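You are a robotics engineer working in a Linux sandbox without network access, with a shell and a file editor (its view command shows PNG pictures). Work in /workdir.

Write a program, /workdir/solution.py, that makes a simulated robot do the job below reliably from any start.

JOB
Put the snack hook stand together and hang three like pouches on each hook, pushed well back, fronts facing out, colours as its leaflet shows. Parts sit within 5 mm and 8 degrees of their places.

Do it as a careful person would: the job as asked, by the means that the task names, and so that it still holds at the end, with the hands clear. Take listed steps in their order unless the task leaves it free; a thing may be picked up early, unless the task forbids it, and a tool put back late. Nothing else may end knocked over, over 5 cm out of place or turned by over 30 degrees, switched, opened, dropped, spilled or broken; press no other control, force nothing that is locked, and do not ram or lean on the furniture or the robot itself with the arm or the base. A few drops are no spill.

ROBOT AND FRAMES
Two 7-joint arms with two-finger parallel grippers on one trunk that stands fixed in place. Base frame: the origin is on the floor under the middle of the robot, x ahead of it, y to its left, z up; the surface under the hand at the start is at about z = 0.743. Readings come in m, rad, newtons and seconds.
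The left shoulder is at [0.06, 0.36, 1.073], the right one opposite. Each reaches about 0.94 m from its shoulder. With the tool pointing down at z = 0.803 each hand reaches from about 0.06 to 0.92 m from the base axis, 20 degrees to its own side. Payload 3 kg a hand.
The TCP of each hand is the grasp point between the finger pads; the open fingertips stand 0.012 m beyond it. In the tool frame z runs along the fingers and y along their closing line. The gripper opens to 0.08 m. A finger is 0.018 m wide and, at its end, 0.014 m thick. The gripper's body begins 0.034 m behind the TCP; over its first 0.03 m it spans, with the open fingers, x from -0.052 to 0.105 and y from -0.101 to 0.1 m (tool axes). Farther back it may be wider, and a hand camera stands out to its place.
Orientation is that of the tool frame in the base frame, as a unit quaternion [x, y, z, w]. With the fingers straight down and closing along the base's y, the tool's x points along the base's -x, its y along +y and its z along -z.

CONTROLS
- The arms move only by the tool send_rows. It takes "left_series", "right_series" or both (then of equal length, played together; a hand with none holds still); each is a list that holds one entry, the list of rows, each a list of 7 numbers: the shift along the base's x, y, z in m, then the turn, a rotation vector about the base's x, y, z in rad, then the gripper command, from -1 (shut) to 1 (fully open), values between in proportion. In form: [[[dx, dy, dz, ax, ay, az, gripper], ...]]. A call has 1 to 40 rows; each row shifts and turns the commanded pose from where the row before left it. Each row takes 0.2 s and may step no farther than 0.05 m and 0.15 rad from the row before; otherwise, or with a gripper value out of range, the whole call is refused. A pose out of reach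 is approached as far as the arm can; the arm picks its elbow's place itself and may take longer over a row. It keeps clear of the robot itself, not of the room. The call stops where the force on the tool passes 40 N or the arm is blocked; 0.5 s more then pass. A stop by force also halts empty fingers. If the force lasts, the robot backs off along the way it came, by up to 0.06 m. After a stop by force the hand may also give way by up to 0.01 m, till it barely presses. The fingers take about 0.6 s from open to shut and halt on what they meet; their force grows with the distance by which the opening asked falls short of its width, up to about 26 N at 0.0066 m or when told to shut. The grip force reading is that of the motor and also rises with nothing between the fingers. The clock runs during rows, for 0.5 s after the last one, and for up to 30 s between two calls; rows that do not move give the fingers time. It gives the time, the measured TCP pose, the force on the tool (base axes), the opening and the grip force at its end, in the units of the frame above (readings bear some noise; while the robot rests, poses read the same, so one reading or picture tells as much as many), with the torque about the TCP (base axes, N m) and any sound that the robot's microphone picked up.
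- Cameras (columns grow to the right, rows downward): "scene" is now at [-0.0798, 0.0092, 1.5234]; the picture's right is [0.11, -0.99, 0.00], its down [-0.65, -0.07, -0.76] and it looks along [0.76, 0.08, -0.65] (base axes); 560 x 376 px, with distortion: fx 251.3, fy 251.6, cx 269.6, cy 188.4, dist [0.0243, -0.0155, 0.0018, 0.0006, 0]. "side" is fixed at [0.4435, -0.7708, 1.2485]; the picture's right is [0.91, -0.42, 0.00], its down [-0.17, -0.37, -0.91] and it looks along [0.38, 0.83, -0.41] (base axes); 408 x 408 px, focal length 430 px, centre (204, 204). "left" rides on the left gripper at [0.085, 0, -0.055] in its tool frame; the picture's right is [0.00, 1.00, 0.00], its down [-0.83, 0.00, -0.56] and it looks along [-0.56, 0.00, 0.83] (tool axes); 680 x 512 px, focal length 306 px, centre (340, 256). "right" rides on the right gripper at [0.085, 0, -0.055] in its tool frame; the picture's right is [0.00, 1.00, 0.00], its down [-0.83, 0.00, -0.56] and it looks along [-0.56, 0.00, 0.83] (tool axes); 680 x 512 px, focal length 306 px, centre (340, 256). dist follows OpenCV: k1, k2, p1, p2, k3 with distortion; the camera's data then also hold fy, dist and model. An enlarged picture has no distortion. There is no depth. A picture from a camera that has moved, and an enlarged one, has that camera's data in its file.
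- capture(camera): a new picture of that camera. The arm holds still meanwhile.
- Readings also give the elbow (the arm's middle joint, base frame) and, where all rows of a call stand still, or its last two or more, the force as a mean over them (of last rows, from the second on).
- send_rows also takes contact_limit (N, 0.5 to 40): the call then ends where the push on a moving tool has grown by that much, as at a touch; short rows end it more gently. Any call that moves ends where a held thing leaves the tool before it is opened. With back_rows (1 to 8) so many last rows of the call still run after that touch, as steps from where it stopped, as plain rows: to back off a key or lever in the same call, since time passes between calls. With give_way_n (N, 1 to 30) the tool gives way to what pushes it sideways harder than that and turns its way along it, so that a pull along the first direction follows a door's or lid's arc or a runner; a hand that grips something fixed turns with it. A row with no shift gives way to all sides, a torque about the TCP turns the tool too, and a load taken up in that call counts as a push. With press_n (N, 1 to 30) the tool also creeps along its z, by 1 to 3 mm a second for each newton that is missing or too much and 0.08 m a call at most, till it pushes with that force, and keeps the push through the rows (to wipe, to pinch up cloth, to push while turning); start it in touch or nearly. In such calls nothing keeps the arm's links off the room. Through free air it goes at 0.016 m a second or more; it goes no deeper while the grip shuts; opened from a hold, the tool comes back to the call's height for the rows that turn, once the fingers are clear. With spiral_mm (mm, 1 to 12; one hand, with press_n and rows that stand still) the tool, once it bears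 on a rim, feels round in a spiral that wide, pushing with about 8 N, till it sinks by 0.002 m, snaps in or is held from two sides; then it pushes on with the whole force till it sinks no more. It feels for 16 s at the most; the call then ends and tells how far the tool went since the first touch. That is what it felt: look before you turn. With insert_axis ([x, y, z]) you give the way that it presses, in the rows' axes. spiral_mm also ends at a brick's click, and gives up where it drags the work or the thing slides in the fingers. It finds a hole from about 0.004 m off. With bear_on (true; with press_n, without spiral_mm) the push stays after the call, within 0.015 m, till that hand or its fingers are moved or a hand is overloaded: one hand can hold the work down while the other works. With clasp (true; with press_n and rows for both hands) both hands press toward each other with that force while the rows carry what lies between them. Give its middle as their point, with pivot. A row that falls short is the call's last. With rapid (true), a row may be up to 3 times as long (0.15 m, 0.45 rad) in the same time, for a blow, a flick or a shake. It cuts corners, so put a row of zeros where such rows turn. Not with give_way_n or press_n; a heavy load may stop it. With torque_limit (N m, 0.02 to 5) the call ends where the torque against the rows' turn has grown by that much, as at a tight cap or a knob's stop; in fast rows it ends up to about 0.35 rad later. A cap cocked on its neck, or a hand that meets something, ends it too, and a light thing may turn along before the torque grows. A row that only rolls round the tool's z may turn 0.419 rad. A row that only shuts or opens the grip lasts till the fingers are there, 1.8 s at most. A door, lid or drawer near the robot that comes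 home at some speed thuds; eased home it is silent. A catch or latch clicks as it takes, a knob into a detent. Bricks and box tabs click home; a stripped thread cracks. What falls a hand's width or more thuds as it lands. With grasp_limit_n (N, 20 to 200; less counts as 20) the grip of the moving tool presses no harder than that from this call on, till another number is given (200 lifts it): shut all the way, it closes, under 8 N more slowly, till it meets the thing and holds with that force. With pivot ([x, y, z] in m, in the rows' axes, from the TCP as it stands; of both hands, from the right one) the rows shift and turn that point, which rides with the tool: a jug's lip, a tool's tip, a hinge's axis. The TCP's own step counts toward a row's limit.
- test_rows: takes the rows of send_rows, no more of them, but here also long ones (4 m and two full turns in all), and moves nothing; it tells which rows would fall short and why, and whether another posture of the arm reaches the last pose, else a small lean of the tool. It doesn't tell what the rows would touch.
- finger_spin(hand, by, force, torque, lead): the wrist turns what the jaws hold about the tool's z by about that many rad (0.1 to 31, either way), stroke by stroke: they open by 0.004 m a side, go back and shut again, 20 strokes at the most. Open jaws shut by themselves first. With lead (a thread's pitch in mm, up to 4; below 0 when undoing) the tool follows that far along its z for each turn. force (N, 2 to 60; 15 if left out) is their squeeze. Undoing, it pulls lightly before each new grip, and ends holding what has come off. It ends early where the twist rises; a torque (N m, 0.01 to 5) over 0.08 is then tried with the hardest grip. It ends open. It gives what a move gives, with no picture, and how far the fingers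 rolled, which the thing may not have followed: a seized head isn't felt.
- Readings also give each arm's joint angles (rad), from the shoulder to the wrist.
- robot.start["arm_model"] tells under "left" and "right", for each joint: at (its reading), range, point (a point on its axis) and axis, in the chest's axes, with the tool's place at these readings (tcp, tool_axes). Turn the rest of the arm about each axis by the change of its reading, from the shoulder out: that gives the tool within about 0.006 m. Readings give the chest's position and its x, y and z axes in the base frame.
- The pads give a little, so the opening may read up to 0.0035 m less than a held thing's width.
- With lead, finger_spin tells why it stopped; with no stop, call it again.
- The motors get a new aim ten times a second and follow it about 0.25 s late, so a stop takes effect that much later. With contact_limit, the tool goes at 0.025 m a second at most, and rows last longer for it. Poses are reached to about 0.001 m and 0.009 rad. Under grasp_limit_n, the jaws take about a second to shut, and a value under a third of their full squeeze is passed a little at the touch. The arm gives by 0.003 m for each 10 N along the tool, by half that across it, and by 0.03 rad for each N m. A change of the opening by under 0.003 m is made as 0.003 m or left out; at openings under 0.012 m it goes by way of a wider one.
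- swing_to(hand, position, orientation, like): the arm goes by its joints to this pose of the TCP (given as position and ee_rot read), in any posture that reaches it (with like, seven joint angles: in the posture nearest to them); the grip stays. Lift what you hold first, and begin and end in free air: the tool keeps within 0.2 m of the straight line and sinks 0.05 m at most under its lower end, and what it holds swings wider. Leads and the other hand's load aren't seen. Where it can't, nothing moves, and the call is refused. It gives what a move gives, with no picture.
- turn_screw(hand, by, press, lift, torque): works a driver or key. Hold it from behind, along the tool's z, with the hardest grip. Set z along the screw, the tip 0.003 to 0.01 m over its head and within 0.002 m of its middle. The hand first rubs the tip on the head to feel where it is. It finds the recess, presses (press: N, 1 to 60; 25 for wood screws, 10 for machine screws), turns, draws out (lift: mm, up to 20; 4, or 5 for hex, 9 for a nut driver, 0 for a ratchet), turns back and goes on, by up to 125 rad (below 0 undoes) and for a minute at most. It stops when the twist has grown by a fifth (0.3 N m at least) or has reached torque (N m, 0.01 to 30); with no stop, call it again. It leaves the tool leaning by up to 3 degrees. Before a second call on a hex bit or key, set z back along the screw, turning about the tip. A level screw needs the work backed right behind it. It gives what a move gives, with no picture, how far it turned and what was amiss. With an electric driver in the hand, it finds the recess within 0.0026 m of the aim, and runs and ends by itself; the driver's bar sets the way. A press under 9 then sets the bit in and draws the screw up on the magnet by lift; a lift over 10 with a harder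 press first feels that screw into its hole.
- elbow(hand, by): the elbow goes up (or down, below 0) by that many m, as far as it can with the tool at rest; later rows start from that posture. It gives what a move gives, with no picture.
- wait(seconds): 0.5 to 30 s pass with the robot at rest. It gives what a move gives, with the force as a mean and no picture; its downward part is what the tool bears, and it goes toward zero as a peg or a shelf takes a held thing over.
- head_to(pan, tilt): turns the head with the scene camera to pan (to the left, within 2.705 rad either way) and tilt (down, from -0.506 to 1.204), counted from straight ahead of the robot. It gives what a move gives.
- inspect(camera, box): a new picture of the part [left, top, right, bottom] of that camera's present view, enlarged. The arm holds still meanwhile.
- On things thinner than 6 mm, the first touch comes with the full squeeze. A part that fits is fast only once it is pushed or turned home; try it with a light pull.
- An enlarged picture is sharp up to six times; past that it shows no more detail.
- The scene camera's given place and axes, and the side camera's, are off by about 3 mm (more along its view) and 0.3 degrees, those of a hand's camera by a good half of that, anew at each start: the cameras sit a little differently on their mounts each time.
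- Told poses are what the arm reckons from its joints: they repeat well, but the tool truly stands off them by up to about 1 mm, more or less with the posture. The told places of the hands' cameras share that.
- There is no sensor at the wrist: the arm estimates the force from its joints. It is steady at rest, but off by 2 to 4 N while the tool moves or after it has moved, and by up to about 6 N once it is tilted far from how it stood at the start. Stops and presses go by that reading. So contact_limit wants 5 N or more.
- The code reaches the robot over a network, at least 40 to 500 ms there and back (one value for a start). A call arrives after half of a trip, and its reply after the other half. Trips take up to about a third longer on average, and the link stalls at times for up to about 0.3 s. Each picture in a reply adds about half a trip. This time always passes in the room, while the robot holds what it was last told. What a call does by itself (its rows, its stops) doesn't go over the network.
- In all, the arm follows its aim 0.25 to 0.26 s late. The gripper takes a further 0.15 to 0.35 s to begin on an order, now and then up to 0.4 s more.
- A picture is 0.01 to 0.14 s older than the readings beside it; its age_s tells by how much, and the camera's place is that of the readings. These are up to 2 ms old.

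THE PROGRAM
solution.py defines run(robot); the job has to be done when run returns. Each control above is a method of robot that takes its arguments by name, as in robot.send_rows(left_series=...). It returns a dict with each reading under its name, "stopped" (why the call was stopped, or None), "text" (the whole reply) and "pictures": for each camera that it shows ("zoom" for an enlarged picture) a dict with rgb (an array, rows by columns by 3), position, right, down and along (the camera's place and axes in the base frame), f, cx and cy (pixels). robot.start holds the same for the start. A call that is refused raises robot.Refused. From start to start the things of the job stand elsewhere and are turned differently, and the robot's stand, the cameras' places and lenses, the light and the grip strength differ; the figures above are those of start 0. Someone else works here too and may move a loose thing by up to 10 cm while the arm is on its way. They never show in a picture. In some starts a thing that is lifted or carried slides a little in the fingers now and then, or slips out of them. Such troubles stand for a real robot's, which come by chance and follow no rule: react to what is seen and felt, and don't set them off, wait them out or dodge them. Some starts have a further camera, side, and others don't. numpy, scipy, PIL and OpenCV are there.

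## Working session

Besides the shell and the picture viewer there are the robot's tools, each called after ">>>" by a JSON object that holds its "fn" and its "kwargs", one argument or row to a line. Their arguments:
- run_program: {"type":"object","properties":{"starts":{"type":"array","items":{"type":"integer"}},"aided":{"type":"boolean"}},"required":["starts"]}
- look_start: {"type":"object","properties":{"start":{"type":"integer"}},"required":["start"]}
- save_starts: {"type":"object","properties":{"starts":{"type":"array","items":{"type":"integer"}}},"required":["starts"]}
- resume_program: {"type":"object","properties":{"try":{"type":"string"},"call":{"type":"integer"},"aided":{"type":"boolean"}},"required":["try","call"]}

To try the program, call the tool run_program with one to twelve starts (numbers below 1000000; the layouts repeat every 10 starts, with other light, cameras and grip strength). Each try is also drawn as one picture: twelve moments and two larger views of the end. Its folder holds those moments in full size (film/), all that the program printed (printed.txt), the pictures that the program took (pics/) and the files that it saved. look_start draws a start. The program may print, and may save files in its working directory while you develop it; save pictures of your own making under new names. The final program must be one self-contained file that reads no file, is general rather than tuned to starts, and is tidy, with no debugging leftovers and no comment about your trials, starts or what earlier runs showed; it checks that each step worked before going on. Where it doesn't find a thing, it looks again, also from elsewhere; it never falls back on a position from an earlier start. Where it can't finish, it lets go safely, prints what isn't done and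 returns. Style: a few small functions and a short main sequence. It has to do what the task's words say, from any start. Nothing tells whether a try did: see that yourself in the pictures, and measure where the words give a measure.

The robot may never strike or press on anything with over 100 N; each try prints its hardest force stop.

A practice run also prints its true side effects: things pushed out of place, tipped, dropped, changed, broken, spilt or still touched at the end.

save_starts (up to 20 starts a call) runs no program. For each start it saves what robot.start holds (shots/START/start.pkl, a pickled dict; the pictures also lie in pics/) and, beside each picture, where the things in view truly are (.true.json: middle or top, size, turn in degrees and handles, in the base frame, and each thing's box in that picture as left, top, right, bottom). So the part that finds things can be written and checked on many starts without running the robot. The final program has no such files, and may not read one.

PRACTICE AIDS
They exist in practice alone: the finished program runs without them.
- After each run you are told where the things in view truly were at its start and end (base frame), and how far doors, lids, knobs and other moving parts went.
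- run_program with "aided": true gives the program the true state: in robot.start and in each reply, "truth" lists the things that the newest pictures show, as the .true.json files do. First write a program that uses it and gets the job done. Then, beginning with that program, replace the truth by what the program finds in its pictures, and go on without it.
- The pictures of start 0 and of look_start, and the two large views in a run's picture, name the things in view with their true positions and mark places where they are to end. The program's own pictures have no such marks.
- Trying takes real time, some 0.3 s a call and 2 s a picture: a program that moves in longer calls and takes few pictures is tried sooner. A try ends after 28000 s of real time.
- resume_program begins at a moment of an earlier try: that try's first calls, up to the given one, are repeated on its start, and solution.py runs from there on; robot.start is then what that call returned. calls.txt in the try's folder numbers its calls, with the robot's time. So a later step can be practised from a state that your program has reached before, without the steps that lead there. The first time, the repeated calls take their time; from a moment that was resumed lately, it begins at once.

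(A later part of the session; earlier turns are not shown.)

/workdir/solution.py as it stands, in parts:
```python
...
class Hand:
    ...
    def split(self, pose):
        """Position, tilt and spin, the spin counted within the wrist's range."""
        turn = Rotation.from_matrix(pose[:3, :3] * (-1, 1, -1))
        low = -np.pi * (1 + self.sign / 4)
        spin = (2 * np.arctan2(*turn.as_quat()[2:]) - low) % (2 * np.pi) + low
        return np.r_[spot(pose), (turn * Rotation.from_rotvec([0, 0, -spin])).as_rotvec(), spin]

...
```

```bash
cd /workdir && cat > t52.py <<'E'
import numpy as np
# base(x,y,z,yaw), upL, upR, bar, then per hook: hook, 3 pouches
D={130:[(742,86,755,-88),(786,222,845),(793,-48,845),(786,87,937),(735,166,931),(766,169,880),(749,167,878),(728,167,875),(737,86,931),(769,90,880),(751,87,878),(730,87,875),(739,7,931),(771,8,880),(753,9,878),(731,7,875)],
131:[(735,55,755,-93),(789,187,845),(776,-82,845),(780,52,937),(734,135,931),(764,136,879),(746,137,877),(726,137,875),(730,55,931),(759,56,879),(742,57,877),(721,58,875),(726,-26,931),(759,-25,880),(739,-26,877),(718,-23,875)],
132:[(719,16,756,-89),(765,151,846),(768,-119,846),(764,16,938),(713,96,932),(746,98,881),(728,96,879),(706,98,876),(714,15,932),(746,15,881),(728,16,879),(707,15,876),(715,-65,932),(747,-64,881),(729,-62,879),(709,-64,876)],
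133:[(710,133,758,-88),(753,269,847),(761,-1,847),(754,134,939),(702,212,933),(733,215,882),(716,215,880),(695,214,877),(704,132,933),(735,134,882),(717,134,880),(697,131,877),(706,52,933),(743,55,883),(721,52,880),(699,53,877)],
134:[(721,137,750,-86),(758,275,839),(778,6,839),(765,140,932),(709,216,926),(740,220,874),(723,220,872),(701,217,870),(715,135,926),(745,140,874),(728,138,872),(707,136,870),(722,56,926),(751,60,874),(734,59,872),(714,56,870)],
135:[(741,102,762,-86),(778,240,851),(798,-29,851),(785,105,944),(730,181,938),(761,183,886),(743,182,884),(723,181,882),(735,101,938),(767,103,886),(749,103,884),(728,102,882),(741,21,938),(774,24,887),(756,22,885),(735,21,882)],
136:[(734,51,754,-91),(783,185,844),(778,-85,844),(778,50,936),(730,131,930),(759,132,878),(742,131,876),(721,133,874),(728,51,930),(757,51,878),(740,51,876),(719,51,874),(727,-29,930),(755,-29,878),(738,-28,876),(717,-29,874)],
137:[(713,61,756,-73),(719,204,845),(797,-55,845),(755,73,938),(685,135,932),(714,144,880),(697,139,878),(676,135,876),(708,59,932),(736,67,880),(720,62,878),(699,56,876),(731,-18,932),(759,-10,880),(742,-16,878),(722,-20,876)],
138:[(714,20,764,-89),(759,156,853),(763,-114,853),(758,21,945),(707,100,939),(738,102,888),(720,102,886),(700,100,883),(708,20,939),(739,20,888),(721,20,886),(701,19,883),(709,-60,939),(740,-59,888),(722,-60,886),(703,-59,883)],
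139:[(725,35,755,-95),(783,166,845),(762,-103,845),(769,32,937),(726,116,931),(758,113,880),(740,115,877),(719,116,875),(720,35,931),(751,35,879),(733,32,878),(713,35,875),(714,-45,931),(747,-45,880),(728,-47,878),(706,-43,875)]}
R=[]
for s,d in D.items():
    b=np.array(d[0][:3]); u=np.subtract(d[1],d[2]); a=np.arctan2(u[1],u[0])-np.pi/2
    M=np.array([[np.cos(a),np.sin(a),0],[-np.sin(a),np.cos(a),0],[0,0,1]])
    R.append([(M@(np.array(p)-b)) for p in d[1:]])
R=np.array(R); np.set_printoptions(precision=1,suppress=True)
for n,r in zip("upL upR bar hookL p1 p2 p3 hookM p1 p2 p3 hookR p1 p2 p3".split(),R.transpose(1,0,2)):
    print(n.ljust(6),np.median(r,0),'spread',np.abs(r-np.median(r,0)).max(0))
E
python t52.py; grep -n -i "leaflet" solution.py | head -20; grep -n "^SEATS\|^SOCKETS\|^BAR_PLACE" solution.py; ls runs/052_start133/pics | tail -8; ls runs/052_start133/pics | head -24 | tr '\n' ' '
```

```text
upL    [ 47.1 134.9  89.5] spread [0.6 0.4 0.5]
upR    [  47.1 -135.    89.5] spread [0.6 0.5 0.5]
bar    [ 44.1  -0.3 182. ] spread [1.  0.7 1. ]
hookL  [ -5.4  79.9 176. ] spread [0.7 1.  1. ]
p1     [ 25.3  81.4 124. ] spread [2.6 2.2 1. ]
p2     [  8.   80.9 122. ] spread [1.9 1.8 1. ]
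p3     [-12.7  81.4 120. ] spread [1.8 1.3 1. ]
hookM  [ -5.7  -0.4 176. ] spread [0.7 1.1 1. ]
p1     [ 25.    0.3 124. ] spread [2.1 3.  1. ]
p2     [  7.    0.3 122. ] spread [2.  2.6 1. ]
p3     [-13.   -0.5 120. ] spread [2.  2.8 1. ]
hookR  [ -5.3 -80.8 176. ] spread [1.1 1.9 1. ]
p1     [ 27.  -79.2 125. ] spread [4.6 2.1 1. ]
p2     [  8.3 -80.4 122. ] spread [2.8 3.2 1. ]
p3     [-13.  -79.8 120. ] spread [2.5 1.1 1. ]
501:def leaflet_votes(view):
1077:    def read_leaflet(self):
1081:            votes += leaflet_votes(self.right.look())
1086:        raise Trouble("the leaflet could not be read")
1405:        yield "reading the leaflet", self.read_leaflet
206:SOCKETS = (-135, 135)
207:SEATS = (80, 0, -80)
1013:BAR_PLACE = at(50, 0, 184)
713_zoom.json
713_zoom.png
717_zoom.json
717_zoom.png
718_zoom.json
718_zoom.png
719_zoom.json
719_zoom.png
000_left.json 000_left.png 000_right.json 000_right.png 000_scene.json 000_scene.png 000_side.json 000_side.png 002_right.json 002_right.png 004_left.json 004_left.png 005_left.json 005_left.png 006_right.json 006_right.png 023_left.json 023_left.png 025_right.json 025_right.png 026_left.json 026_left.png 027_right.json 027_right.png 
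```

```bash
cd /workdir && ls runs/052_start133/pics/*.png | xargs -n1 basename | head -24 | tr '\n' ' '; echo; ls runs/052_start133/pics/*.png | xargs -n1 basename | tail -14 | tr '\n' ' '; sed -n 1395,1440p solution.py; python - <<'E'
from PIL import Image
import glob
ims=[]
for s in range(130,140):
    f=sorted(glob.glob(f'/workdir/runs/052_start{s}/film/*.png'))[-1]
    im=Image.open(f).convert('RGB'); w,h=im.size
    ims.append(im.crop((int(w*.36),int(h*.2),int(w*.76),int(h*.68))).resize((448,360),Image.LANCZOS))
W=Image.new('RGB',(448*4,360*3))
for i,im in enumerate(ims): W.paste(im,(448*(i%4),360*(i//4)))
W.save('/workdir/v/end052.png')
E
```

```text
000_left.png 000_right.png 000_scene.png 000_side.png 002_right.png 004_left.png 005_left.png 006_right.png 023_left.png 025_right.png 026_left.png 027_right.png 029_right.png 032_right.png 033_left.png 034_zoom.png 035_left.png 036_zoom.png 037_zoom.png 040_left.png 041_zoom.png 044_left.png 045_zoom.png 048_left.png 
658_zoom.png 659_zoom.png 672_zoom.png 673_zoom.png 681_right.png 691_zoom.png 692_zoom.png 698_zoom.png 699_zoom.png 712_zoom.png 713_zoom.png 717_zoom.png 718_zoom.png 719_zoom.png                 if hand.load and tilt_of(tool) > 115 and self.suits(hand, at(z=5) @ tool, hand.last_grip):
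                    self.put_down(hand, place)

    def clear_hands(self):
        self.let_go()
        for hand in self.hands:
            self.stand_aside(hand)

    def building_steps(self):
        yield "finding the base", self.get_bearings
        yield "reading the leaflet", self.read_leaflet
        yield "finding the parts", self.take_stock
        yield "drawing the base within reach", self.draw_base_near
        yield "the right upright", partial(self.mount_upright, 0)
        yield "bringing the cross bar within reach", self.bring_bar_near
        yield "the left upright", partial(self.mount_upright, 1)
        yield "the cross bar", self.mount_bar
        for index, name in ((2, "right"), (1, "middle"), (0, "left")):
            yield f"the {name} hook", partial(self.mount_hook, index)

    def left_over(self):
        return [thing for thing in self.things if isinstance(thing.shape, Part) and not thing.mounted]

    def attempt(self, name, step):
        for self.setbacks in range(TRIES):
            try:
                if self.setbacks:
                    self.regroup()
                step()
                return True
            except (Trouble, self.left.robot.Refused) as trouble:
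                print(f"Trouble with {name}: {trouble}")
        return False


def run(robot):
    job = Job(robot)
    done = all(job.attempt(name, step) for name, step in job.building_steps())
    for _ in range(3 if done else 0):
        for pouch in job.left_over():
            if not job.attempt("a " + pouch.shape.name, partial(job.hang_pouch, pouch)):
                job.attempt("letting go", job.let_go)
    done = done and not job.left_over() and job.attempt("the last look", job.last_look)
    job.attempt("clearing the hands", job.clear_hands)
    missing = ", ".join(thing.shape.name for thing in job.left_over()) or "the stand"
    print("Done." if done else "Not done: " + missing)xargs: basename: terminated by signal 13
```

View /workdir/v/end052.png

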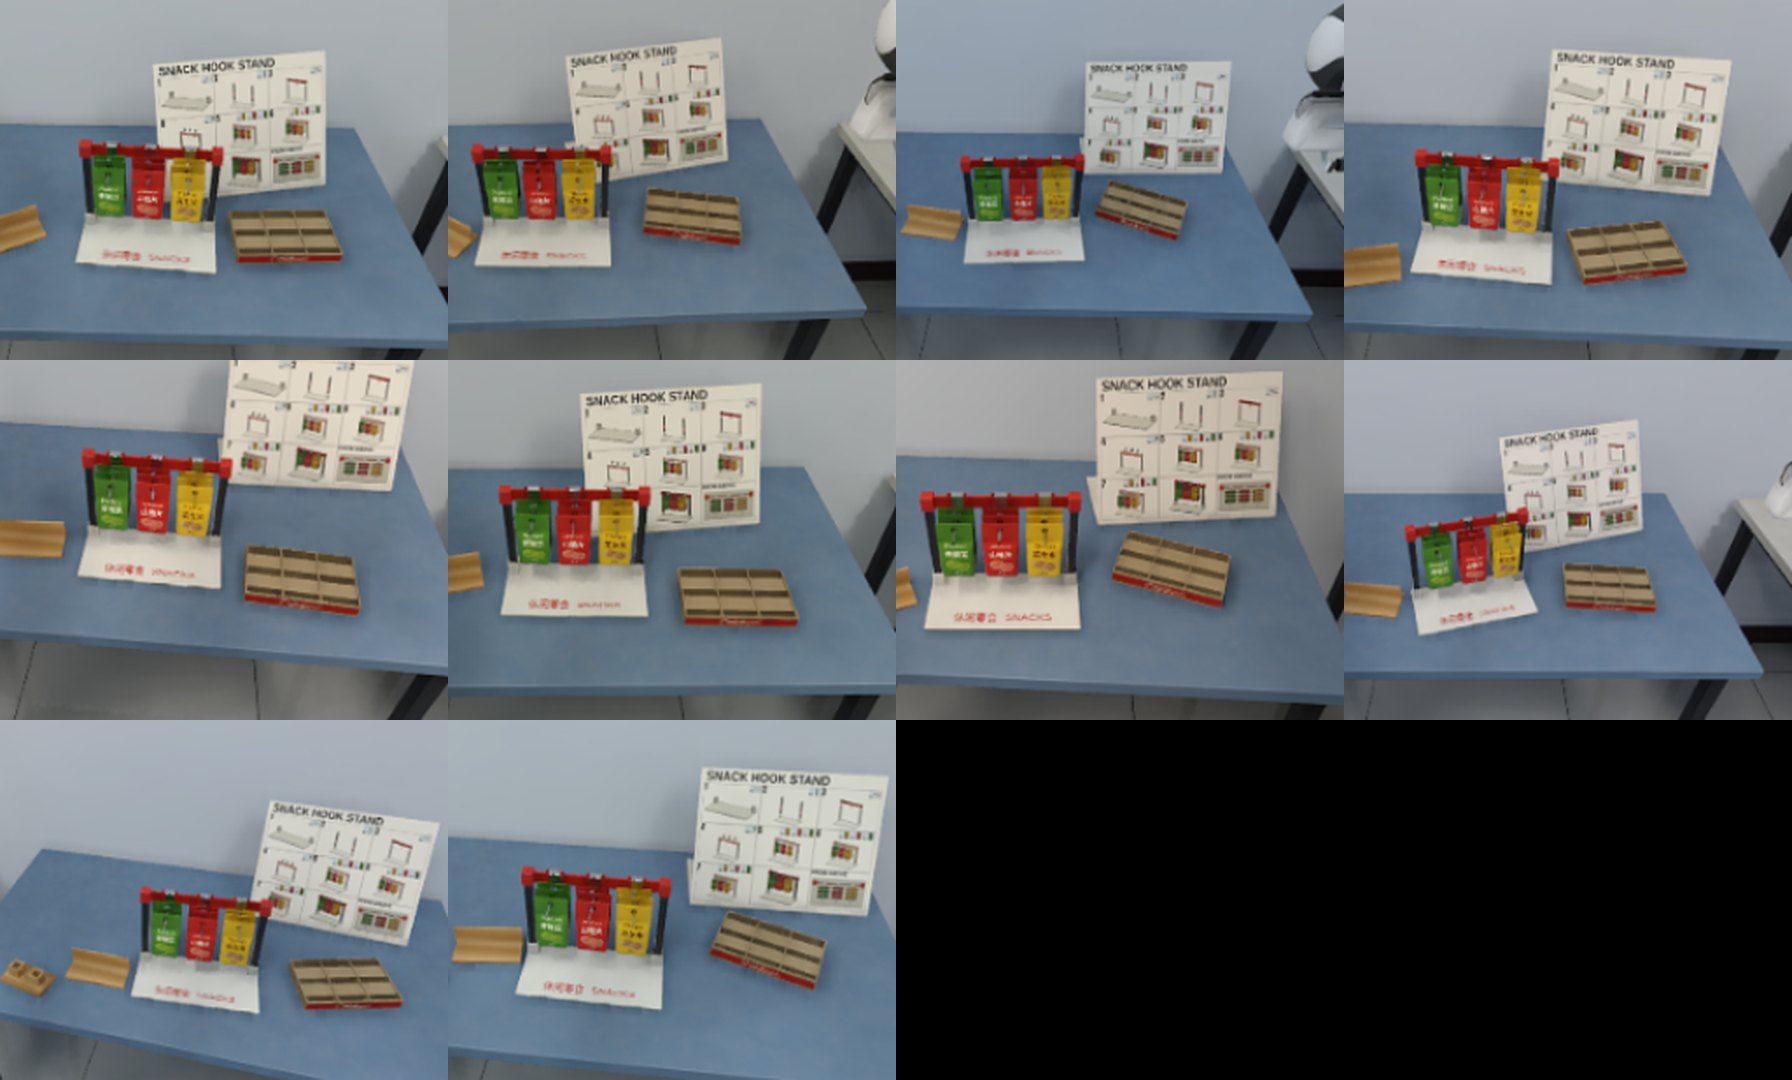

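>>> {"fn": "run_program", "kwargs": {
  "starts": [140,141,142,143,144,145,146,147,148,149]
}}

```text
start 140: the program ran to its end; ended at 855 s after 622 calls; force stops 0; side effects: none; picture: runs/053_start140/film.png
truly, at the start (base frame, m): hook stand base middle [0.741, 0.129, 0.759], turned -91.0 degrees; square upright middle [0.65, 0.613, 0.852], turned -79.0 degrees; square upright middle [0.662, 0.554, 0.852], turned -79.0 degrees; cross bar middle [0.913, 0.342, 0.756], turned -104.0 degrees; display hook middle [0.67, 0.424, 0.774], turned -57.0 degrees; pea snack pouch middle [0.733, -0.219, 0.801], turned -81.0 degrees; pea snack pouch middle [0.798, -0.283, 0.801], turned -81.0 degrees; pea snack pouch middle [0.831, -0.131, 0.801], turned -81.0 degrees; display hook middle [0.697, 0.382, 0.774], turned -57.0 degrees; haw sweet pouch middle [0.743, -0.291, 0.801], turned -81.0 degrees; haw sweet pouch middle [0.776, -0.139, 0.801], turned -81.0 degrees; haw sweet pouch middle [0.841, -0.203, 0.801], turned -81.0 degrees; display hook middle [0.725, 0.34, 0.774], turned -57.0 degrees; peanut snack pouch middle [0.722, -0.147, 0.801], turned -81.0 degrees; peanut snack pouch middle [0.787, -0.211, 0.801], turned -81.0 degrees; peanut snack pouch middle [0.852, -0.275, 0.801], turned -81.0 degrees
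truly, at the end (base frame, m): hook stand base middle [0.738, 0.086, 0.759], turned -88.0 degrees; square upright middle [0.781, 0.222, 0.849], turned -88.0 degrees; square upright middle [0.789, -0.047, 0.849], turned -88.0 degrees; cross bar middle [0.782, 0.088, 0.941], turned 92.0 degrees; display hook middle [0.73, 0.167, 0.935], turned -88.0 degrees; pea snack pouch middle [0.761, 0.168, 0.884], turned -88.0 degrees; pea snack pouch middle [0.744, 0.167, 0.882], turned -89.0 degrees; pea snack pouch middle [0.723, 0.166, 0.879], turned -88.0 degrees; display hook middle [0.732, 0.087, 0.935], turned -88.0 degrees; haw sweet pouch middle [0.764, 0.088, 0.884], turned -89.0 degrees; haw sweet pouch middle [0.747, 0.086, 0.882], turned -89.0 degrees; haw sweet pouch middle [0.725, 0.085, 0.879], turned -88.0 degrees; display hook middle [0.735, 0.007, 0.935], turned -88.0 degrees; peanut snack pouch middle [0.766, 0.006, 0.884], turned -88.0 degrees; peanut snack pouch middle [0.748, 0.007, 0.882], turned -89.0 degrees; peanut snack pouch middle [0.727, 0.006, 0.879], turned -88.0 degrees
Done.

start 141: the program ran to its end; ended at 1337 s after 718 calls; force stops 0; side effects: none; picture: runs/053_start141/film.png
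truly, at the start (base frame, m): hook stand base middle [0.783, 0.034, 0.766], turned -93.0 degrees; square upright middle [0.74, 0.528, 0.859], turned -64.0 degrees; square upright middle [0.767, 0.474, 0.859], turned -64.0 degrees; cross bar middle [0.923, 0.383, 0.763], turned -68.0 degrees; display hook middle [0.765, 0.353, 0.78], turned -121.0 degrees; pea snack pouch middle [0.745, -0.285, 0.808], turned -101.0 degrees; pea snack pouch middle [0.785, -0.368, 0.808], turned -101.0 degrees; pea snack pouch middle [0.868, -0.236, 0.808], turned -101.0 degrees; display hook middle [0.739, 0.31, 0.78], turned -121.0 degrees; haw sweet pouch middle [0.731, -0.357, 0.808], turned -101.0 degrees; haw sweet pouch middle [0.814, -0.225, 0.808], turned -101.0 degrees; haw sweet pouch middle [0.853, -0.307, 0.808], turned -101.0 degrees; display hook middle [0.713, 0.267, 0.78], turned -121.0 degrees; peanut snack pouch middle [0.76, -0.214, 0.808], turned -101.0 degrees; peanut snack pouch middle [0.799, -0.296, 0.808], turned -101.0 degrees; peanut snack pouch middle [0.839, -0.379, 0.808], turned -101.0 degrees
truly, at the end (base frame, m): hook stand base middle [0.737, 0.054, 0.766], turned -93.0 degrees; square upright middle [0.792, 0.187, 0.855], turned -93.0 degrees; square upright middle [0.777, -0.083, 0.855], turned -93.0 degrees; cross bar middle [0.781, 0.052, 0.947], turned 87.0 degrees; display hook middle [0.736, 0.135, 0.941], turned -93.0 degrees; pea snack pouch middle [0.766, 0.135, 0.89], turned -93.0 degrees; pea snack pouch middle [0.749, 0.135, 0.888], turned -94.0 degrees; pea snack pouch middle [0.73, 0.136, 0.886], turned -93.0 degrees; display hook middle [0.732, 0.054, 0.941], turned -93.0 degrees; haw sweet pouch middle [0.764, 0.055, 0.89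], turned -93.0 degrees; haw sweet pouch middle [0.747, 0.055, 0.888], turned -93.0 degrees; haw sweet pouch middle [0.725, 0.055, 0.886], turned -94.0 degrees; display hook middle [0.728, -0.026, 0.941], turned -93.0 degrees; peanut snack pouch middle [0.762, -0.025, 0.891], turned -94.0 degrees; peanut snack pouch middle [0.742, -0.026, 0.888], turned -93.0 degrees; peanut snack pouch middle [0.72, -0.024, 0.886], turned -93.0 degrees
Trouble with a yellow pouch: the yellow pouch slipped out of the fingers
Done.

start 142: the program ran to its end; ended at 1034 s after 679 calls; force stops 0; side effects: none; picture: runs/053_start142/film.png
truly, at the start (base frame, m): hook stand base middle [0.719, 0.016, 0.766], turned -89.0 degrees; square upright middle [0.813, 0.467, 0.859], turned -110.0 degrees; square upright middle [0.792, 0.41, 0.859], turned -110.0 degrees; cross bar middle [0.918, 0.356, 0.763], turned -84.0 degrees; display hook middle [0.751, 0.322, 0.78], turned -100.0 degrees; pea snack pouch middle [0.769, -0.284, 0.808], turned -115.0 degrees; pea snack pouch middle [0.787, -0.374, 0.808], turned -115.0 degrees; pea snack pouch middle [0.899, -0.265, 0.808], turned -115.0 degrees; display hook middle [0.743, 0.273, 0.78], turned -100.0 degrees; haw sweet pouch middle [0.738, -0.35, 0.808], turned -115.0 degrees; haw sweet pouch middle [0.849, -0.241, 0.808], turned -115.0 degrees; haw sweet pouch middle [0.868, -0.331, 0.808], turned -115.0 degrees; display hook middle [0.735, 0.224, 0.78], turned -100.0 degrees; peanut snack pouch middle [0.799, -0.218, 0.808], turned -115.0 degrees; peanut snack pouch middle [0.818, -0.307, 0.808], turned -115.0 degrees; peanut snack pouch middle [0.837, -0.397, 0.808], turned -115.0 degrees
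truly, at the end (base frame, m): hook stand base middle [0.719, 0.016, 0.766], turned -89.0 degrees; square upright middle [0.765, 0.151, 0.855], turned -89.0 degrees; square upright middle [0.768, -0.119, 0.855], turned -89.0 degrees; cross bar middle [0.764, 0.016, 0.947], turned 91.0 degrees; display hook middle [0.713, 0.095, 0.941], turned -89.0 degrees; pea snack pouch middle [0.743, 0.096, 0.89], turned -88.0 degrees; pea snack pouch middle [0.726, 0.097, 0.888], turned -88.0 degrees; pea snack pouch middle [0.704, 0.098, 0.885], turned -90.0 degrees; display hook middle [0.714, 0.015, 0.941], turned -89.0 degrees; haw sweet pouch middle [0.743, 0.016, 0.89], turned -90.0 degrees; haw sweet pouch middle [0.726, 0.015, 0.888], turned -90.0 degrees; haw sweet pouch middle [0.706, 0.017, 0.885], turned -90.0 degrees; display hook middle [0.715, -0.065, 0.941], turned -89.0 degrees; peanut snack pouch middle [0.745, -0.062, 0.89], turned -90.0 degrees; peanut snack pouch middle [0.726, -0.063, 0.888], turned -90.0 degrees; peanut snack pouch middle [0.705, -0.064, 0.885], turned -90.0 degrees
Trouble with bringing the cross bar within reach: the cross bar slipped out of the fingers
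Trouble with a yellow pouch: the yellow pouch slipped out of the fingers
Done.

start 143: the program ran to its end; ended at 1081 s after 656 calls; force stops 0; side effects: none; picture: runs/053_start143/film.png
truly, at the start (base frame, m): hook stand base middle [0.815, 0.141, 0.765], turned -82.0 degrees; square upright middle [0.657, 0.585, 0.858], turned -111.0 degrees; square upright middle [0.636, 0.53, 0.858], turned -111.0 degrees; cross bar middle [0.947, 0.402, 0.762], turned -101.0 degrees; display hook middle [0.579, 0.415, 0.779], turned -72.0 degrees; pea snack pouch middle [0.694, -0.189, 0.807], turned -73.0 degrees; pea snack pouch middle [0.768, -0.243, 0.807], turned -73.0 degrees; pea snack pouch middle [0.779, -0.087, 0.807], turned -73.0 degrees; display hook middle [0.594, 0.368, 0.779], turned -72.0 degrees; haw sweet pouch middle [0.715, -0.259, 0.807], turned -73.0 degrees; haw sweet pouch middle [0.726, -0.103, 0.807], turned -73.0 degrees; haw sweet pouch middle [0.8, -0.157, 0.807], turned -73.0 degrees; display hook middle [0.61, 0.32, 0.779], turned -72.0 degrees; peanut snack pouch middle [0.673, -0.119, 0.807], turned -73.0 degrees; peanut snack pouch middle [0.747, -0.173, 0.807], turned -73.0 degrees; peanut snack pouch middle [0.82, -0.227, 0.807], turned -73.0 degrees
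truly, at the end (base frame, m): hook stand base middle [0.711, 0.133, 0.765], turned -88.0 degrees; square upright middle [0.752, 0.269, 0.854], turned -88.0 degrees; square upright middle [0.763, 0.0, 0.854], turned -88.0 degrees; cross bar middle [0.755, 0.135, 0.946], turned -88.0 degrees; display hook middle [0.702, 0.212, 0.94], turned -88.0 degrees; pea snack pouch middle [0.732, 0.214, 0.889], turned -88.0 degrees; pea snack pouch middle [0.715, 0.214, 0.887], turned -88.0 degrees; pea snack pouch middle [0.695, 0.211, 0.884], turned -87.0 degrees; display hook middle [0.705, 0.132, 0.94], turned -88.0 degrees; haw sweet pouch middle [0.736, 0.136, 0.889], turned -88.0 degrees; haw sweet pouch middle [0.719, 0.135, 0.887], turned -88.0 degrees; haw sweet pouch middle [0.698, 0.132, 0.884], turned -88.0 degrees; display hook middle [0.708, 0.053, 0.94], turned -88.0 degrees; peanut snack pouch middle [0.741, 0.055, 0.889], turned -88.0 degrees; peanut snack pouch middle [0.723, 0.055, 0.887], turned -88.0 degrees; peanut snack pouch middle [0.701, 0.052, 0.884], turned -88.0 degrees
Done.

start 144: the program ran to its end; ended at 1075 s after 649 calls; force stops 0; side effects: none; picture: runs/053_start144/film.png
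truly, at the start (base frame, m): hook stand base middle [0.808, 0.138, 0.761], turned -90.0 degrees; square upright middle [0.734, 0.606, 0.854], turned -108.0 degrees; square upright middle [0.715, 0.549, 0.854], turned -108.0 degrees; cross bar middle [0.846, 0.477, 0.758], turned -81.0 degrees; display hook middle [0.67, 0.455, 0.775], turned -82.0 degrees; pea snack pouch middle [0.657, -0.177, 0.803], turned -88.0 degrees; pea snack pouch middle [0.715, -0.248, 0.803], turned -88.0 degrees; pea snack pouch middle [0.765, -0.101, 0.803], turned -88.0 degrees; display hook middle [0.677, 0.405, 0.775], turned -82.0 degrees; haw sweet pouch middle [0.66, -0.25, 0.803], turned -88.0 degrees; haw sweet pouch middle [0.71, -0.102, 0.803], turned -88.0 degrees; haw sweet pouch middle [0.767, -0.173, 0.803], turned -88.0 degrees; display hook middle [0.684, 0.356, 0.775], turned -82.0 degrees; peanut snack pouch middle [0.655, -0.104, 0.803], turned -88.0 degrees; peanut snack pouch middle [0.712, -0.175, 0.803], turned -88.0 degrees; peanut snack pouch middle [0.77, -0.246, 0.803], turned -88.0 degrees
truly, at the end (base frame, m): hook stand base middle [0.713, 0.135, 0.761], turned -87.0 degrees; square upright middle [0.752, 0.272, 0.85], turned -87.0 degrees; square upright middle [0.768, 0.003, 0.85], turned -87.0 degrees; cross bar middle [0.757, 0.137, 0.942], turned 93.0 degrees; display hook middle [0.703, 0.214, 0.937], turned -87.0 degrees; pea snack pouch middle [0.732, 0.218, 0.885], turned -87.0 degrees; pea snack pouch middle [0.714, 0.217, 0.883], turned -87.0 degrees; pea snack pouch middle [0.694, 0.215, 0.88], turned -87.0 degrees; display hook middle [0.707, 0.134, 0.937], turned -87.0 degrees; haw sweet pouch middle [0.737, 0.138, 0.885], turned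 -87.0 degrees; haw sweet pouch middle [0.719, 0.137, 0.883], turned -87.0 degrees; haw sweet pouch middle [0.698, 0.134, 0.88], turned -86.0 degrees; display hook middle [0.712, 0.054, 0.937], turned -87.0 degrees; peanut snack pouch middle [0.743, 0.058, 0.885], turned -87.0 degrees; peanut snack pouch middle [0.725, 0.057, 0.883], turned -87.0 degrees; peanut snack pouch middle [0.702, 0.055, 0.88], turned -87.0 degrees
Done.

start 145: the program ran to its end; ended at 1057 s after 635 calls; force stops 0; side effects: none; picture: runs/053_start145/film.png
truly, at the start (base frame, m): hook stand base middle [0.751, 0.128, 0.751], turned -84.0 degrees; square upright middle [0.538, 0.449, 0.844], turned -72.0 degrees; square upright middle [0.556, 0.392, 0.844], turned -72.0 degrees; cross bar middle [0.876, 0.328, 0.748], turned -70.0 degrees; display hook middle [0.697, 0.419, 0.765], turned -70.0 degrees; pea snack pouch middle [0.69, -0.236, 0.793], turned -84.0 degrees; pea snack pouch middle [0.752, -0.303, 0.793], turned -84.0 degrees; pea snack pouch middle [0.793, -0.153, 0.793], turned -84.0 degrees; display hook middle [0.714, 0.372, 0.765], turned -70.0 degrees; haw sweet pouch middle [0.697, -0.308, 0.793], turned -84.0 degrees; haw sweet pouch middle [0.738, -0.158, 0.793], turned -84.0 degrees; haw sweet pouch middle [0.8, -0.226, 0.793], turned -84.0 degrees; display hook middle [0.73, 0.325, 0.765], turned -70.0 degrees; peanut snack pouch middle [0.684, -0.163, 0.793], turned -84.0 degrees; peanut snack pouch middle [0.745, -0.231, 0.793], turned -84.0 degrees; peanut snack pouch middle [0.806, -0.298, 0.793], turned -84.0 degrees
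truly, at the end (base frame, m): hook stand base middle [0.741, 0.1, 0.751], turned -86.0 degrees; square upright middle [0.779, 0.238, 0.84], turned -86.0 degrees; square upright middle [0.798, -0.031, 0.84], turned -86.0 degrees; cross bar middle [0.785, 0.103, 0.932], turned -86.0 degrees; display hook middle [0.73, 0.179, 0.926], turned -86.0 degrees; pea snack pouch middle [0.762, 0.181, 0.875], turned -86.0 degrees; pea snack pouch middle [0.744, 0.18, 0.873], turned -86.0 degrees; pea snack pouch middle [0.725, 0.179, 0.87], turned -86.0 degrees; display hook middle [0.736, 0.1, 0.926], turned -86.0 degrees; haw sweet pouch middle [0.768, 0.104, 0.875], turned -86.0 degrees; haw sweet pouch middle [0.75, 0.102, 0.873], turned -86.0 degrees; haw sweet pouch middle [0.73, 0.101, 0.87], turned -86.0 degrees; display hook middle [0.742, 0.02, 0.926], turned -86.0 degrees; peanut snack pouch middle [0.773, 0.024, 0.875], turned -86.0 degrees; peanut snack pouch middle [0.756, 0.022, 0.873], turned -86.0 degrees; peanut snack pouch middle [0.736, 0.02, 0.87], turned -86.0 degrees
Done.

start 146: the program ran to its end; ended at 869 s after 612 calls; force stops 0; side effects: none; picture: runs/053_start146/film.png
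truly, at the start (base frame, m): hook stand base middle [0.772, 0.027, 0.761], turned -92.0 degrees; square upright middle [0.781, 0.536, 0.854], turned -108.0 degrees; square upright middle [0.762, 0.479, 0.854], turned -108.0 degrees; cross bar middle [0.886, 0.425, 0.758], turned -86.0 degrees; display hook middle [0.692, 0.344, 0.775], turned -69.0 degrees; pea snack pouch middle [0.765, -0.284, 0.803], turned -110.0 degrees; pea snack pouch middle [0.792, -0.372, 0.803], turned -110.0 degrees; pea snack pouch middle [0.894, -0.254, 0.803], turned -110.0 degrees; display hook middle [0.71, 0.297, 0.775], turned -69.0 degrees; haw sweet pouch middle [0.74, -0.353, 0.803], turned -110.0 degrees; haw sweet pouch middle [0.842, -0.235, 0.803], turned -110.0 degrees; haw sweet pouch middle [0.868, -0.322, 0.803], turned -110.0 degrees; display hook middle [0.728, 0.251, 0.775], turned -69.0 degrees; peanut snack pouch middle [0.791, -0.216, 0.803], turned -110.0 degrees; peanut snack pouch middle [0.817, -0.303, 0.803], turned -110.0 degrees; peanut snack pouch middle [0.843, -0.391, 0.803], turned -110.0 degrees
truly, at the end (base frame, m): hook stand base middle [0.734, 0.052, 0.761], turned -91.0 degrees; square upright middle [0.783, 0.187, 0.85], turned -91.0 degrees; square upright middle [0.779, -0.084, 0.85], turned -91.0 degrees; cross bar middle [0.778, 0.052, 0.943], turned 89.0 degrees; display hook middle [0.729, 0.133, 0.937], turned -91.0 degrees; pea snack pouch middle [0.761, 0.133, 0.885], turned -91.0 degrees; pea snack pouch middle [0.743, 0.134, 0.883], turned -91.0 degrees; pea snack pouch middle [0.723, 0.134, 0.881], turned -91.0 degrees; display hook middle [0.728, 0.053, 0.937], turned -91.0 degrees; haw sweet pouch middle [0.76, 0.053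, 0.885], turned -91.0 degrees; haw sweet pouch middle [0.743, 0.055, 0.883], turned -91.0 degrees; haw sweet pouch middle [0.721, 0.055, 0.881], turned -91.0 degrees; display hook middle [0.727, -0.028, 0.937], turned -91.0 degrees; peanut snack pouch middle [0.759, -0.027, 0.886], turned -92.0 degrees; peanut snack pouch middle [0.741, -0.028, 0.883], turned -91.0 degrees; peanut snack pouch middle [0.719, -0.027, 0.881], turned -91.0 degrees
Done.

start 147: the program ran to its end; ended at 1499 s after 840 calls; force stops 0; side effects: none; picture: runs/053_start147/film.png
truly, at the start (base frame, m): hook stand base middle [0.713, 0.061, 0.761], turned -73.0 degrees; square upright middle [0.71, 0.561, 0.854], turned -83.0 degrees; square upright middle [0.718, 0.502, 0.854], turned -83.0 degrees; cross bar middle [0.926, 0.33, 0.758], turned -92.0 degrees; display hook middle [0.669, 0.372, 0.775], turned -94.0 degrees; pea snack pouch middle [0.716, -0.286, 0.803], turned -91.0 degrees; pea snack pouch middle [0.769, -0.36, 0.803], turned -91.0 degrees; pea snack pouch middle [0.828, -0.216, 0.803], turned -91.0 degrees; display hook middle [0.665, 0.323, 0.775], turned -94.0 degrees; haw sweet pouch middle [0.714, -0.359, 0.803], turned -91.0 degrees; haw sweet pouch middle [0.773, -0.215, 0.803], turned -91.0 degrees; haw sweet pouch middle [0.826, -0.289, 0.803], turned -91.0 degrees; display hook middle [0.662, 0.273, 0.775], turned -94.0 degrees; peanut snack pouch middle [0.718, -0.213, 0.803], turned -91.0 degrees; peanut snack pouch middle [0.771, -0.288, 0.803], turned -91.0 degrees; peanut snack pouch middle [0.824, -0.362, 0.803], turned -91.0 degrees
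truly, at the end (base frame, m): hook stand base middle [0.713, 0.061, 0.761], turned -73.0 degrees; square upright middle [0.719, 0.204, 0.85], turned -73.0 degrees; square upright middle [0.797, -0.055, 0.85], turned 107.0 degrees; cross bar middle [0.755, 0.074, 0.942], turned 107.0 degrees; display hook middle [0.685, 0.136, 0.936], turned -73.0 degrees; pea snack pouch middle [0.711, 0.144, 0.884], turned -73.0 degrees; pea snack pouch middle [0.695, 0.14, 0.882], turned -73.0 degrees; pea snack pouch middle [0.688, -0.007, 0.758], turned -136.0 degrees; display hook middle [0.707, 0.059, 0.936], turned -73.0 degrees; haw sweet pouch middle [0.735, 0.068, 0.884], turned -73.0 degrees; haw sweet pouch middle [0.718, 0.063, 0.882], turned -73.0 degrees; haw sweet pouch middle [0.699, 0.058, 0.88], turned -73.0 degrees; display hook middle [0.73, -0.017, 0.936], turned -73.0 degrees; peanut snack pouch middle [0.758, -0.009, 0.884], turned -68.0 degrees; peanut snack pouch middle [0.74, -0.013, 0.882], turned -72.0 degrees; peanut snack pouch middle [0.717, -0.019, 0.879], turned -74.0 degrees
Trouble with the right upright: the upright slipped out of the fingers
Trouble with bringing the cross bar within reach: the cross bar slipped out of the fingers
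Trouble with the middle hook: the hook slipped out of the fingers
Trouble with a green pouch: the green pouch slipped out of the fingers
Trouble with a green pouch: the green pouch did not stay where it was put
Trouble with a green pouch: the green pouch did not stay where it was put
Trouble with a green pouch: the green pouch lies where it cannot be gripped
Trouble with a green pouch: the green pouch lies where it cannot be gripped
Trouble with a green pouch: the green pouch lies where it cannot be gripped
Trouble with a green pouch: the green pouch lies where it cannot be gripped
Trouble with a green pouch: the green pouch lies where it cannot be gripped
Trouble with a green pouch: the green pouch lies where it cannot be gripped
Trouble with a green pouch: the green pouch lies where it cannot be gripped
Trouble with a green pouch: the green pouch lies where it cannot be gripped
Trouble with a green pouch: the green pouch lies where it cannot be gripped
Not done: green pouch

start 148: the program ran to its end; ended at 1117 s after 684 calls; force stops 0; side effects: none; picture: runs/053_start148/film.png
truly, at the start (base frame, m): hook stand base middle [0.793, -0.021, 0.759], turned -82.0 degrees; square upright middle [0.651, 0.46, 0.852], turned -106.0 degrees; square upright middle [0.635, 0.402, 0.852], turned -106.0 degrees; cross bar middle [0.794, 0.346, 0.756], turned -97.0 degrees; display hook middle [0.67, 0.317, 0.773], turned -93.0 degrees; pea snack pouch middle [0.712, -0.341, 0.801], turned -77.0 degrees; pea snack pouch middle [0.782, -0.4, 0.801], turned -77.0 degrees; pea snack pouch middle [0.803, -0.246, 0.801], turned -77.0 degrees; display hook middle [0.667, 0.267, 0.773], turned -93.0 degrees; haw sweet pouch middle [0.729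, -0.412, 0.801], turned -77.0 degrees; haw sweet pouch middle [0.749, -0.258, 0.801], turned -77.0 degrees; haw sweet pouch middle [0.819, -0.317, 0.801], turned -77.0 degrees; display hook middle [0.665, 0.217, 0.773], turned -93.0 degrees; peanut snack pouch middle [0.696, -0.27, 0.801], turned -77.0 degrees; peanut snack pouch middle [0.766, -0.329, 0.801], turned -77.0 degrees; peanut snack pouch middle [0.836, -0.388, 0.801], turned -77.0 degrees
truly, at the end (base frame, m): hook stand base middle [0.717, 0.021, 0.759], turned -89.0 degrees; square upright middle [0.761, 0.158, 0.848], turned -89.0 degrees; square upright middle [0.767, -0.113, 0.848], turned -89.0 degrees; cross bar middle [0.761, 0.022, 0.94], turned -89.0 degrees; display hook middle [0.71, 0.101, 0.934], turned -89.0 degrees; pea snack pouch middle [0.74, 0.104, 0.883], turned -89.0 degrees; pea snack pouch middle [0.723, 0.102, 0.881], turned -89.0 degrees; pea snack pouch middle [0.702, 0.1, 0.878], turned -89.0 degrees; display hook middle [0.711, 0.021, 0.934], turned -89.0 degrees; haw sweet pouch middle [0.742, 0.021, 0.883], turned -89.0 degrees; haw sweet pouch middle [0.724, 0.022, 0.881], turned -89.0 degrees; haw sweet pouch middle [0.703, 0.02, 0.878], turned -89.0 degrees; display hook middle [0.713, -0.059, 0.934], turned -89.0 degrees; peanut snack pouch middle [0.743, -0.058, 0.883], turned -89.0 degrees; peanut snack pouch middle [0.725, -0.059, 0.881], turned -89.0 degrees; peanut snack pouch middle [0.706, -0.059, 0.878], turned -88.0 degrees
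Done.

start 149: the program ran to its end; ended at 1241 s after 741 calls; force stops 0; side effects: none; picture: runs/053_start149/film.png
truly, at the start (base frame, m): hook stand base middle [0.781, 0.002, 0.767], turned -98.0 degrees; square upright middle [0.688, 0.448, 0.86], turned -99.0 degrees; square upright middle [0.679, 0.388, 0.86], turned -99.0 degrees; cross bar middle [0.909, 0.331, 0.764], turned -99.0 degrees; display hook middle [0.756, 0.319, 0.781], turned -87.0 degrees; pea snack pouch middle [0.768, -0.332, 0.809], turned -113.0 degrees; pea snack pouch middle [0.788, -0.421, 0.809], turned -114.0 degrees; pea snack pouch middle [0.898, -0.309, 0.809], turned -113.0 degrees; display hook middle [0.758, 0.269, 0.781], turned -87.0 degrees; haw sweet pouch middle [0.738, -0.398, 0.809], turned -113.0 degrees; haw sweet pouch middle [0.847, -0.287, 0.809], turned -113.0 degrees; haw sweet pouch middle [0.868, -0.376, 0.809], turned -113.0 degrees; display hook middle [0.76, 0.219, 0.781], turned -87.0 degrees; peanut snack pouch middle [0.797, -0.265, 0.809], turned -113.0 degrees; peanut snack pouch middle [0.818, -0.354, 0.809], turned -113.0 degrees; peanut snack pouch middle [0.839, -0.443, 0.809], turned -114.0 degrees
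truly, at the end (base frame, m): hook stand base middle [0.726, 0.035, 0.767], turned -95.0 degrees; square upright middle [0.784, 0.166, 0.856], turned -95.0 degrees; square upright middle [0.763, -0.103, 0.856], turned -95.0 degrees; cross bar middle [0.77, 0.031, 0.948], turned 85.0 degrees; display hook middle [0.727, 0.115, 0.942], turned -95.0 degrees; pea snack pouch middle [0.759, 0.112, 0.891], turned -95.0 degrees; pea snack pouch middle [0.742, 0.115, 0.889], turned -94.0 degrees; pea snack pouch middle [0.719, 0.116, 0.886], turned -94.0 degrees; display hook middle [0.721, 0.035, 0.942], turned -95.0 degrees; haw sweet pouch middle [0.753, 0.034, 0.891], turned -94.0 degrees; haw sweet pouch middle [0.735, 0.036, 0.889], turned -95.0 degrees; haw sweet pouch middle [0.713, 0.037, 0.886], turned -95.0 degrees; display hook middle [0.715, -0.045, 0.942], turned -95.0 degrees; peanut snack pouch middle [0.746, -0.046, 0.891], turned -94.0 degrees; peanut snack pouch middle [0.728, -0.046, 0.889], turned -95.0 degrees; peanut snack pouch middle [0.707, -0.044, 0.887], turned -95.0 degrees
Trouble with a yellow pouch: the yellow pouch slipped out of the fingers
Trouble with a yellow pouch: the yellow pouch slipped out of the fingers
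Trouble with a green pouch: the green pouch slipped out of the fingers
Done.
```

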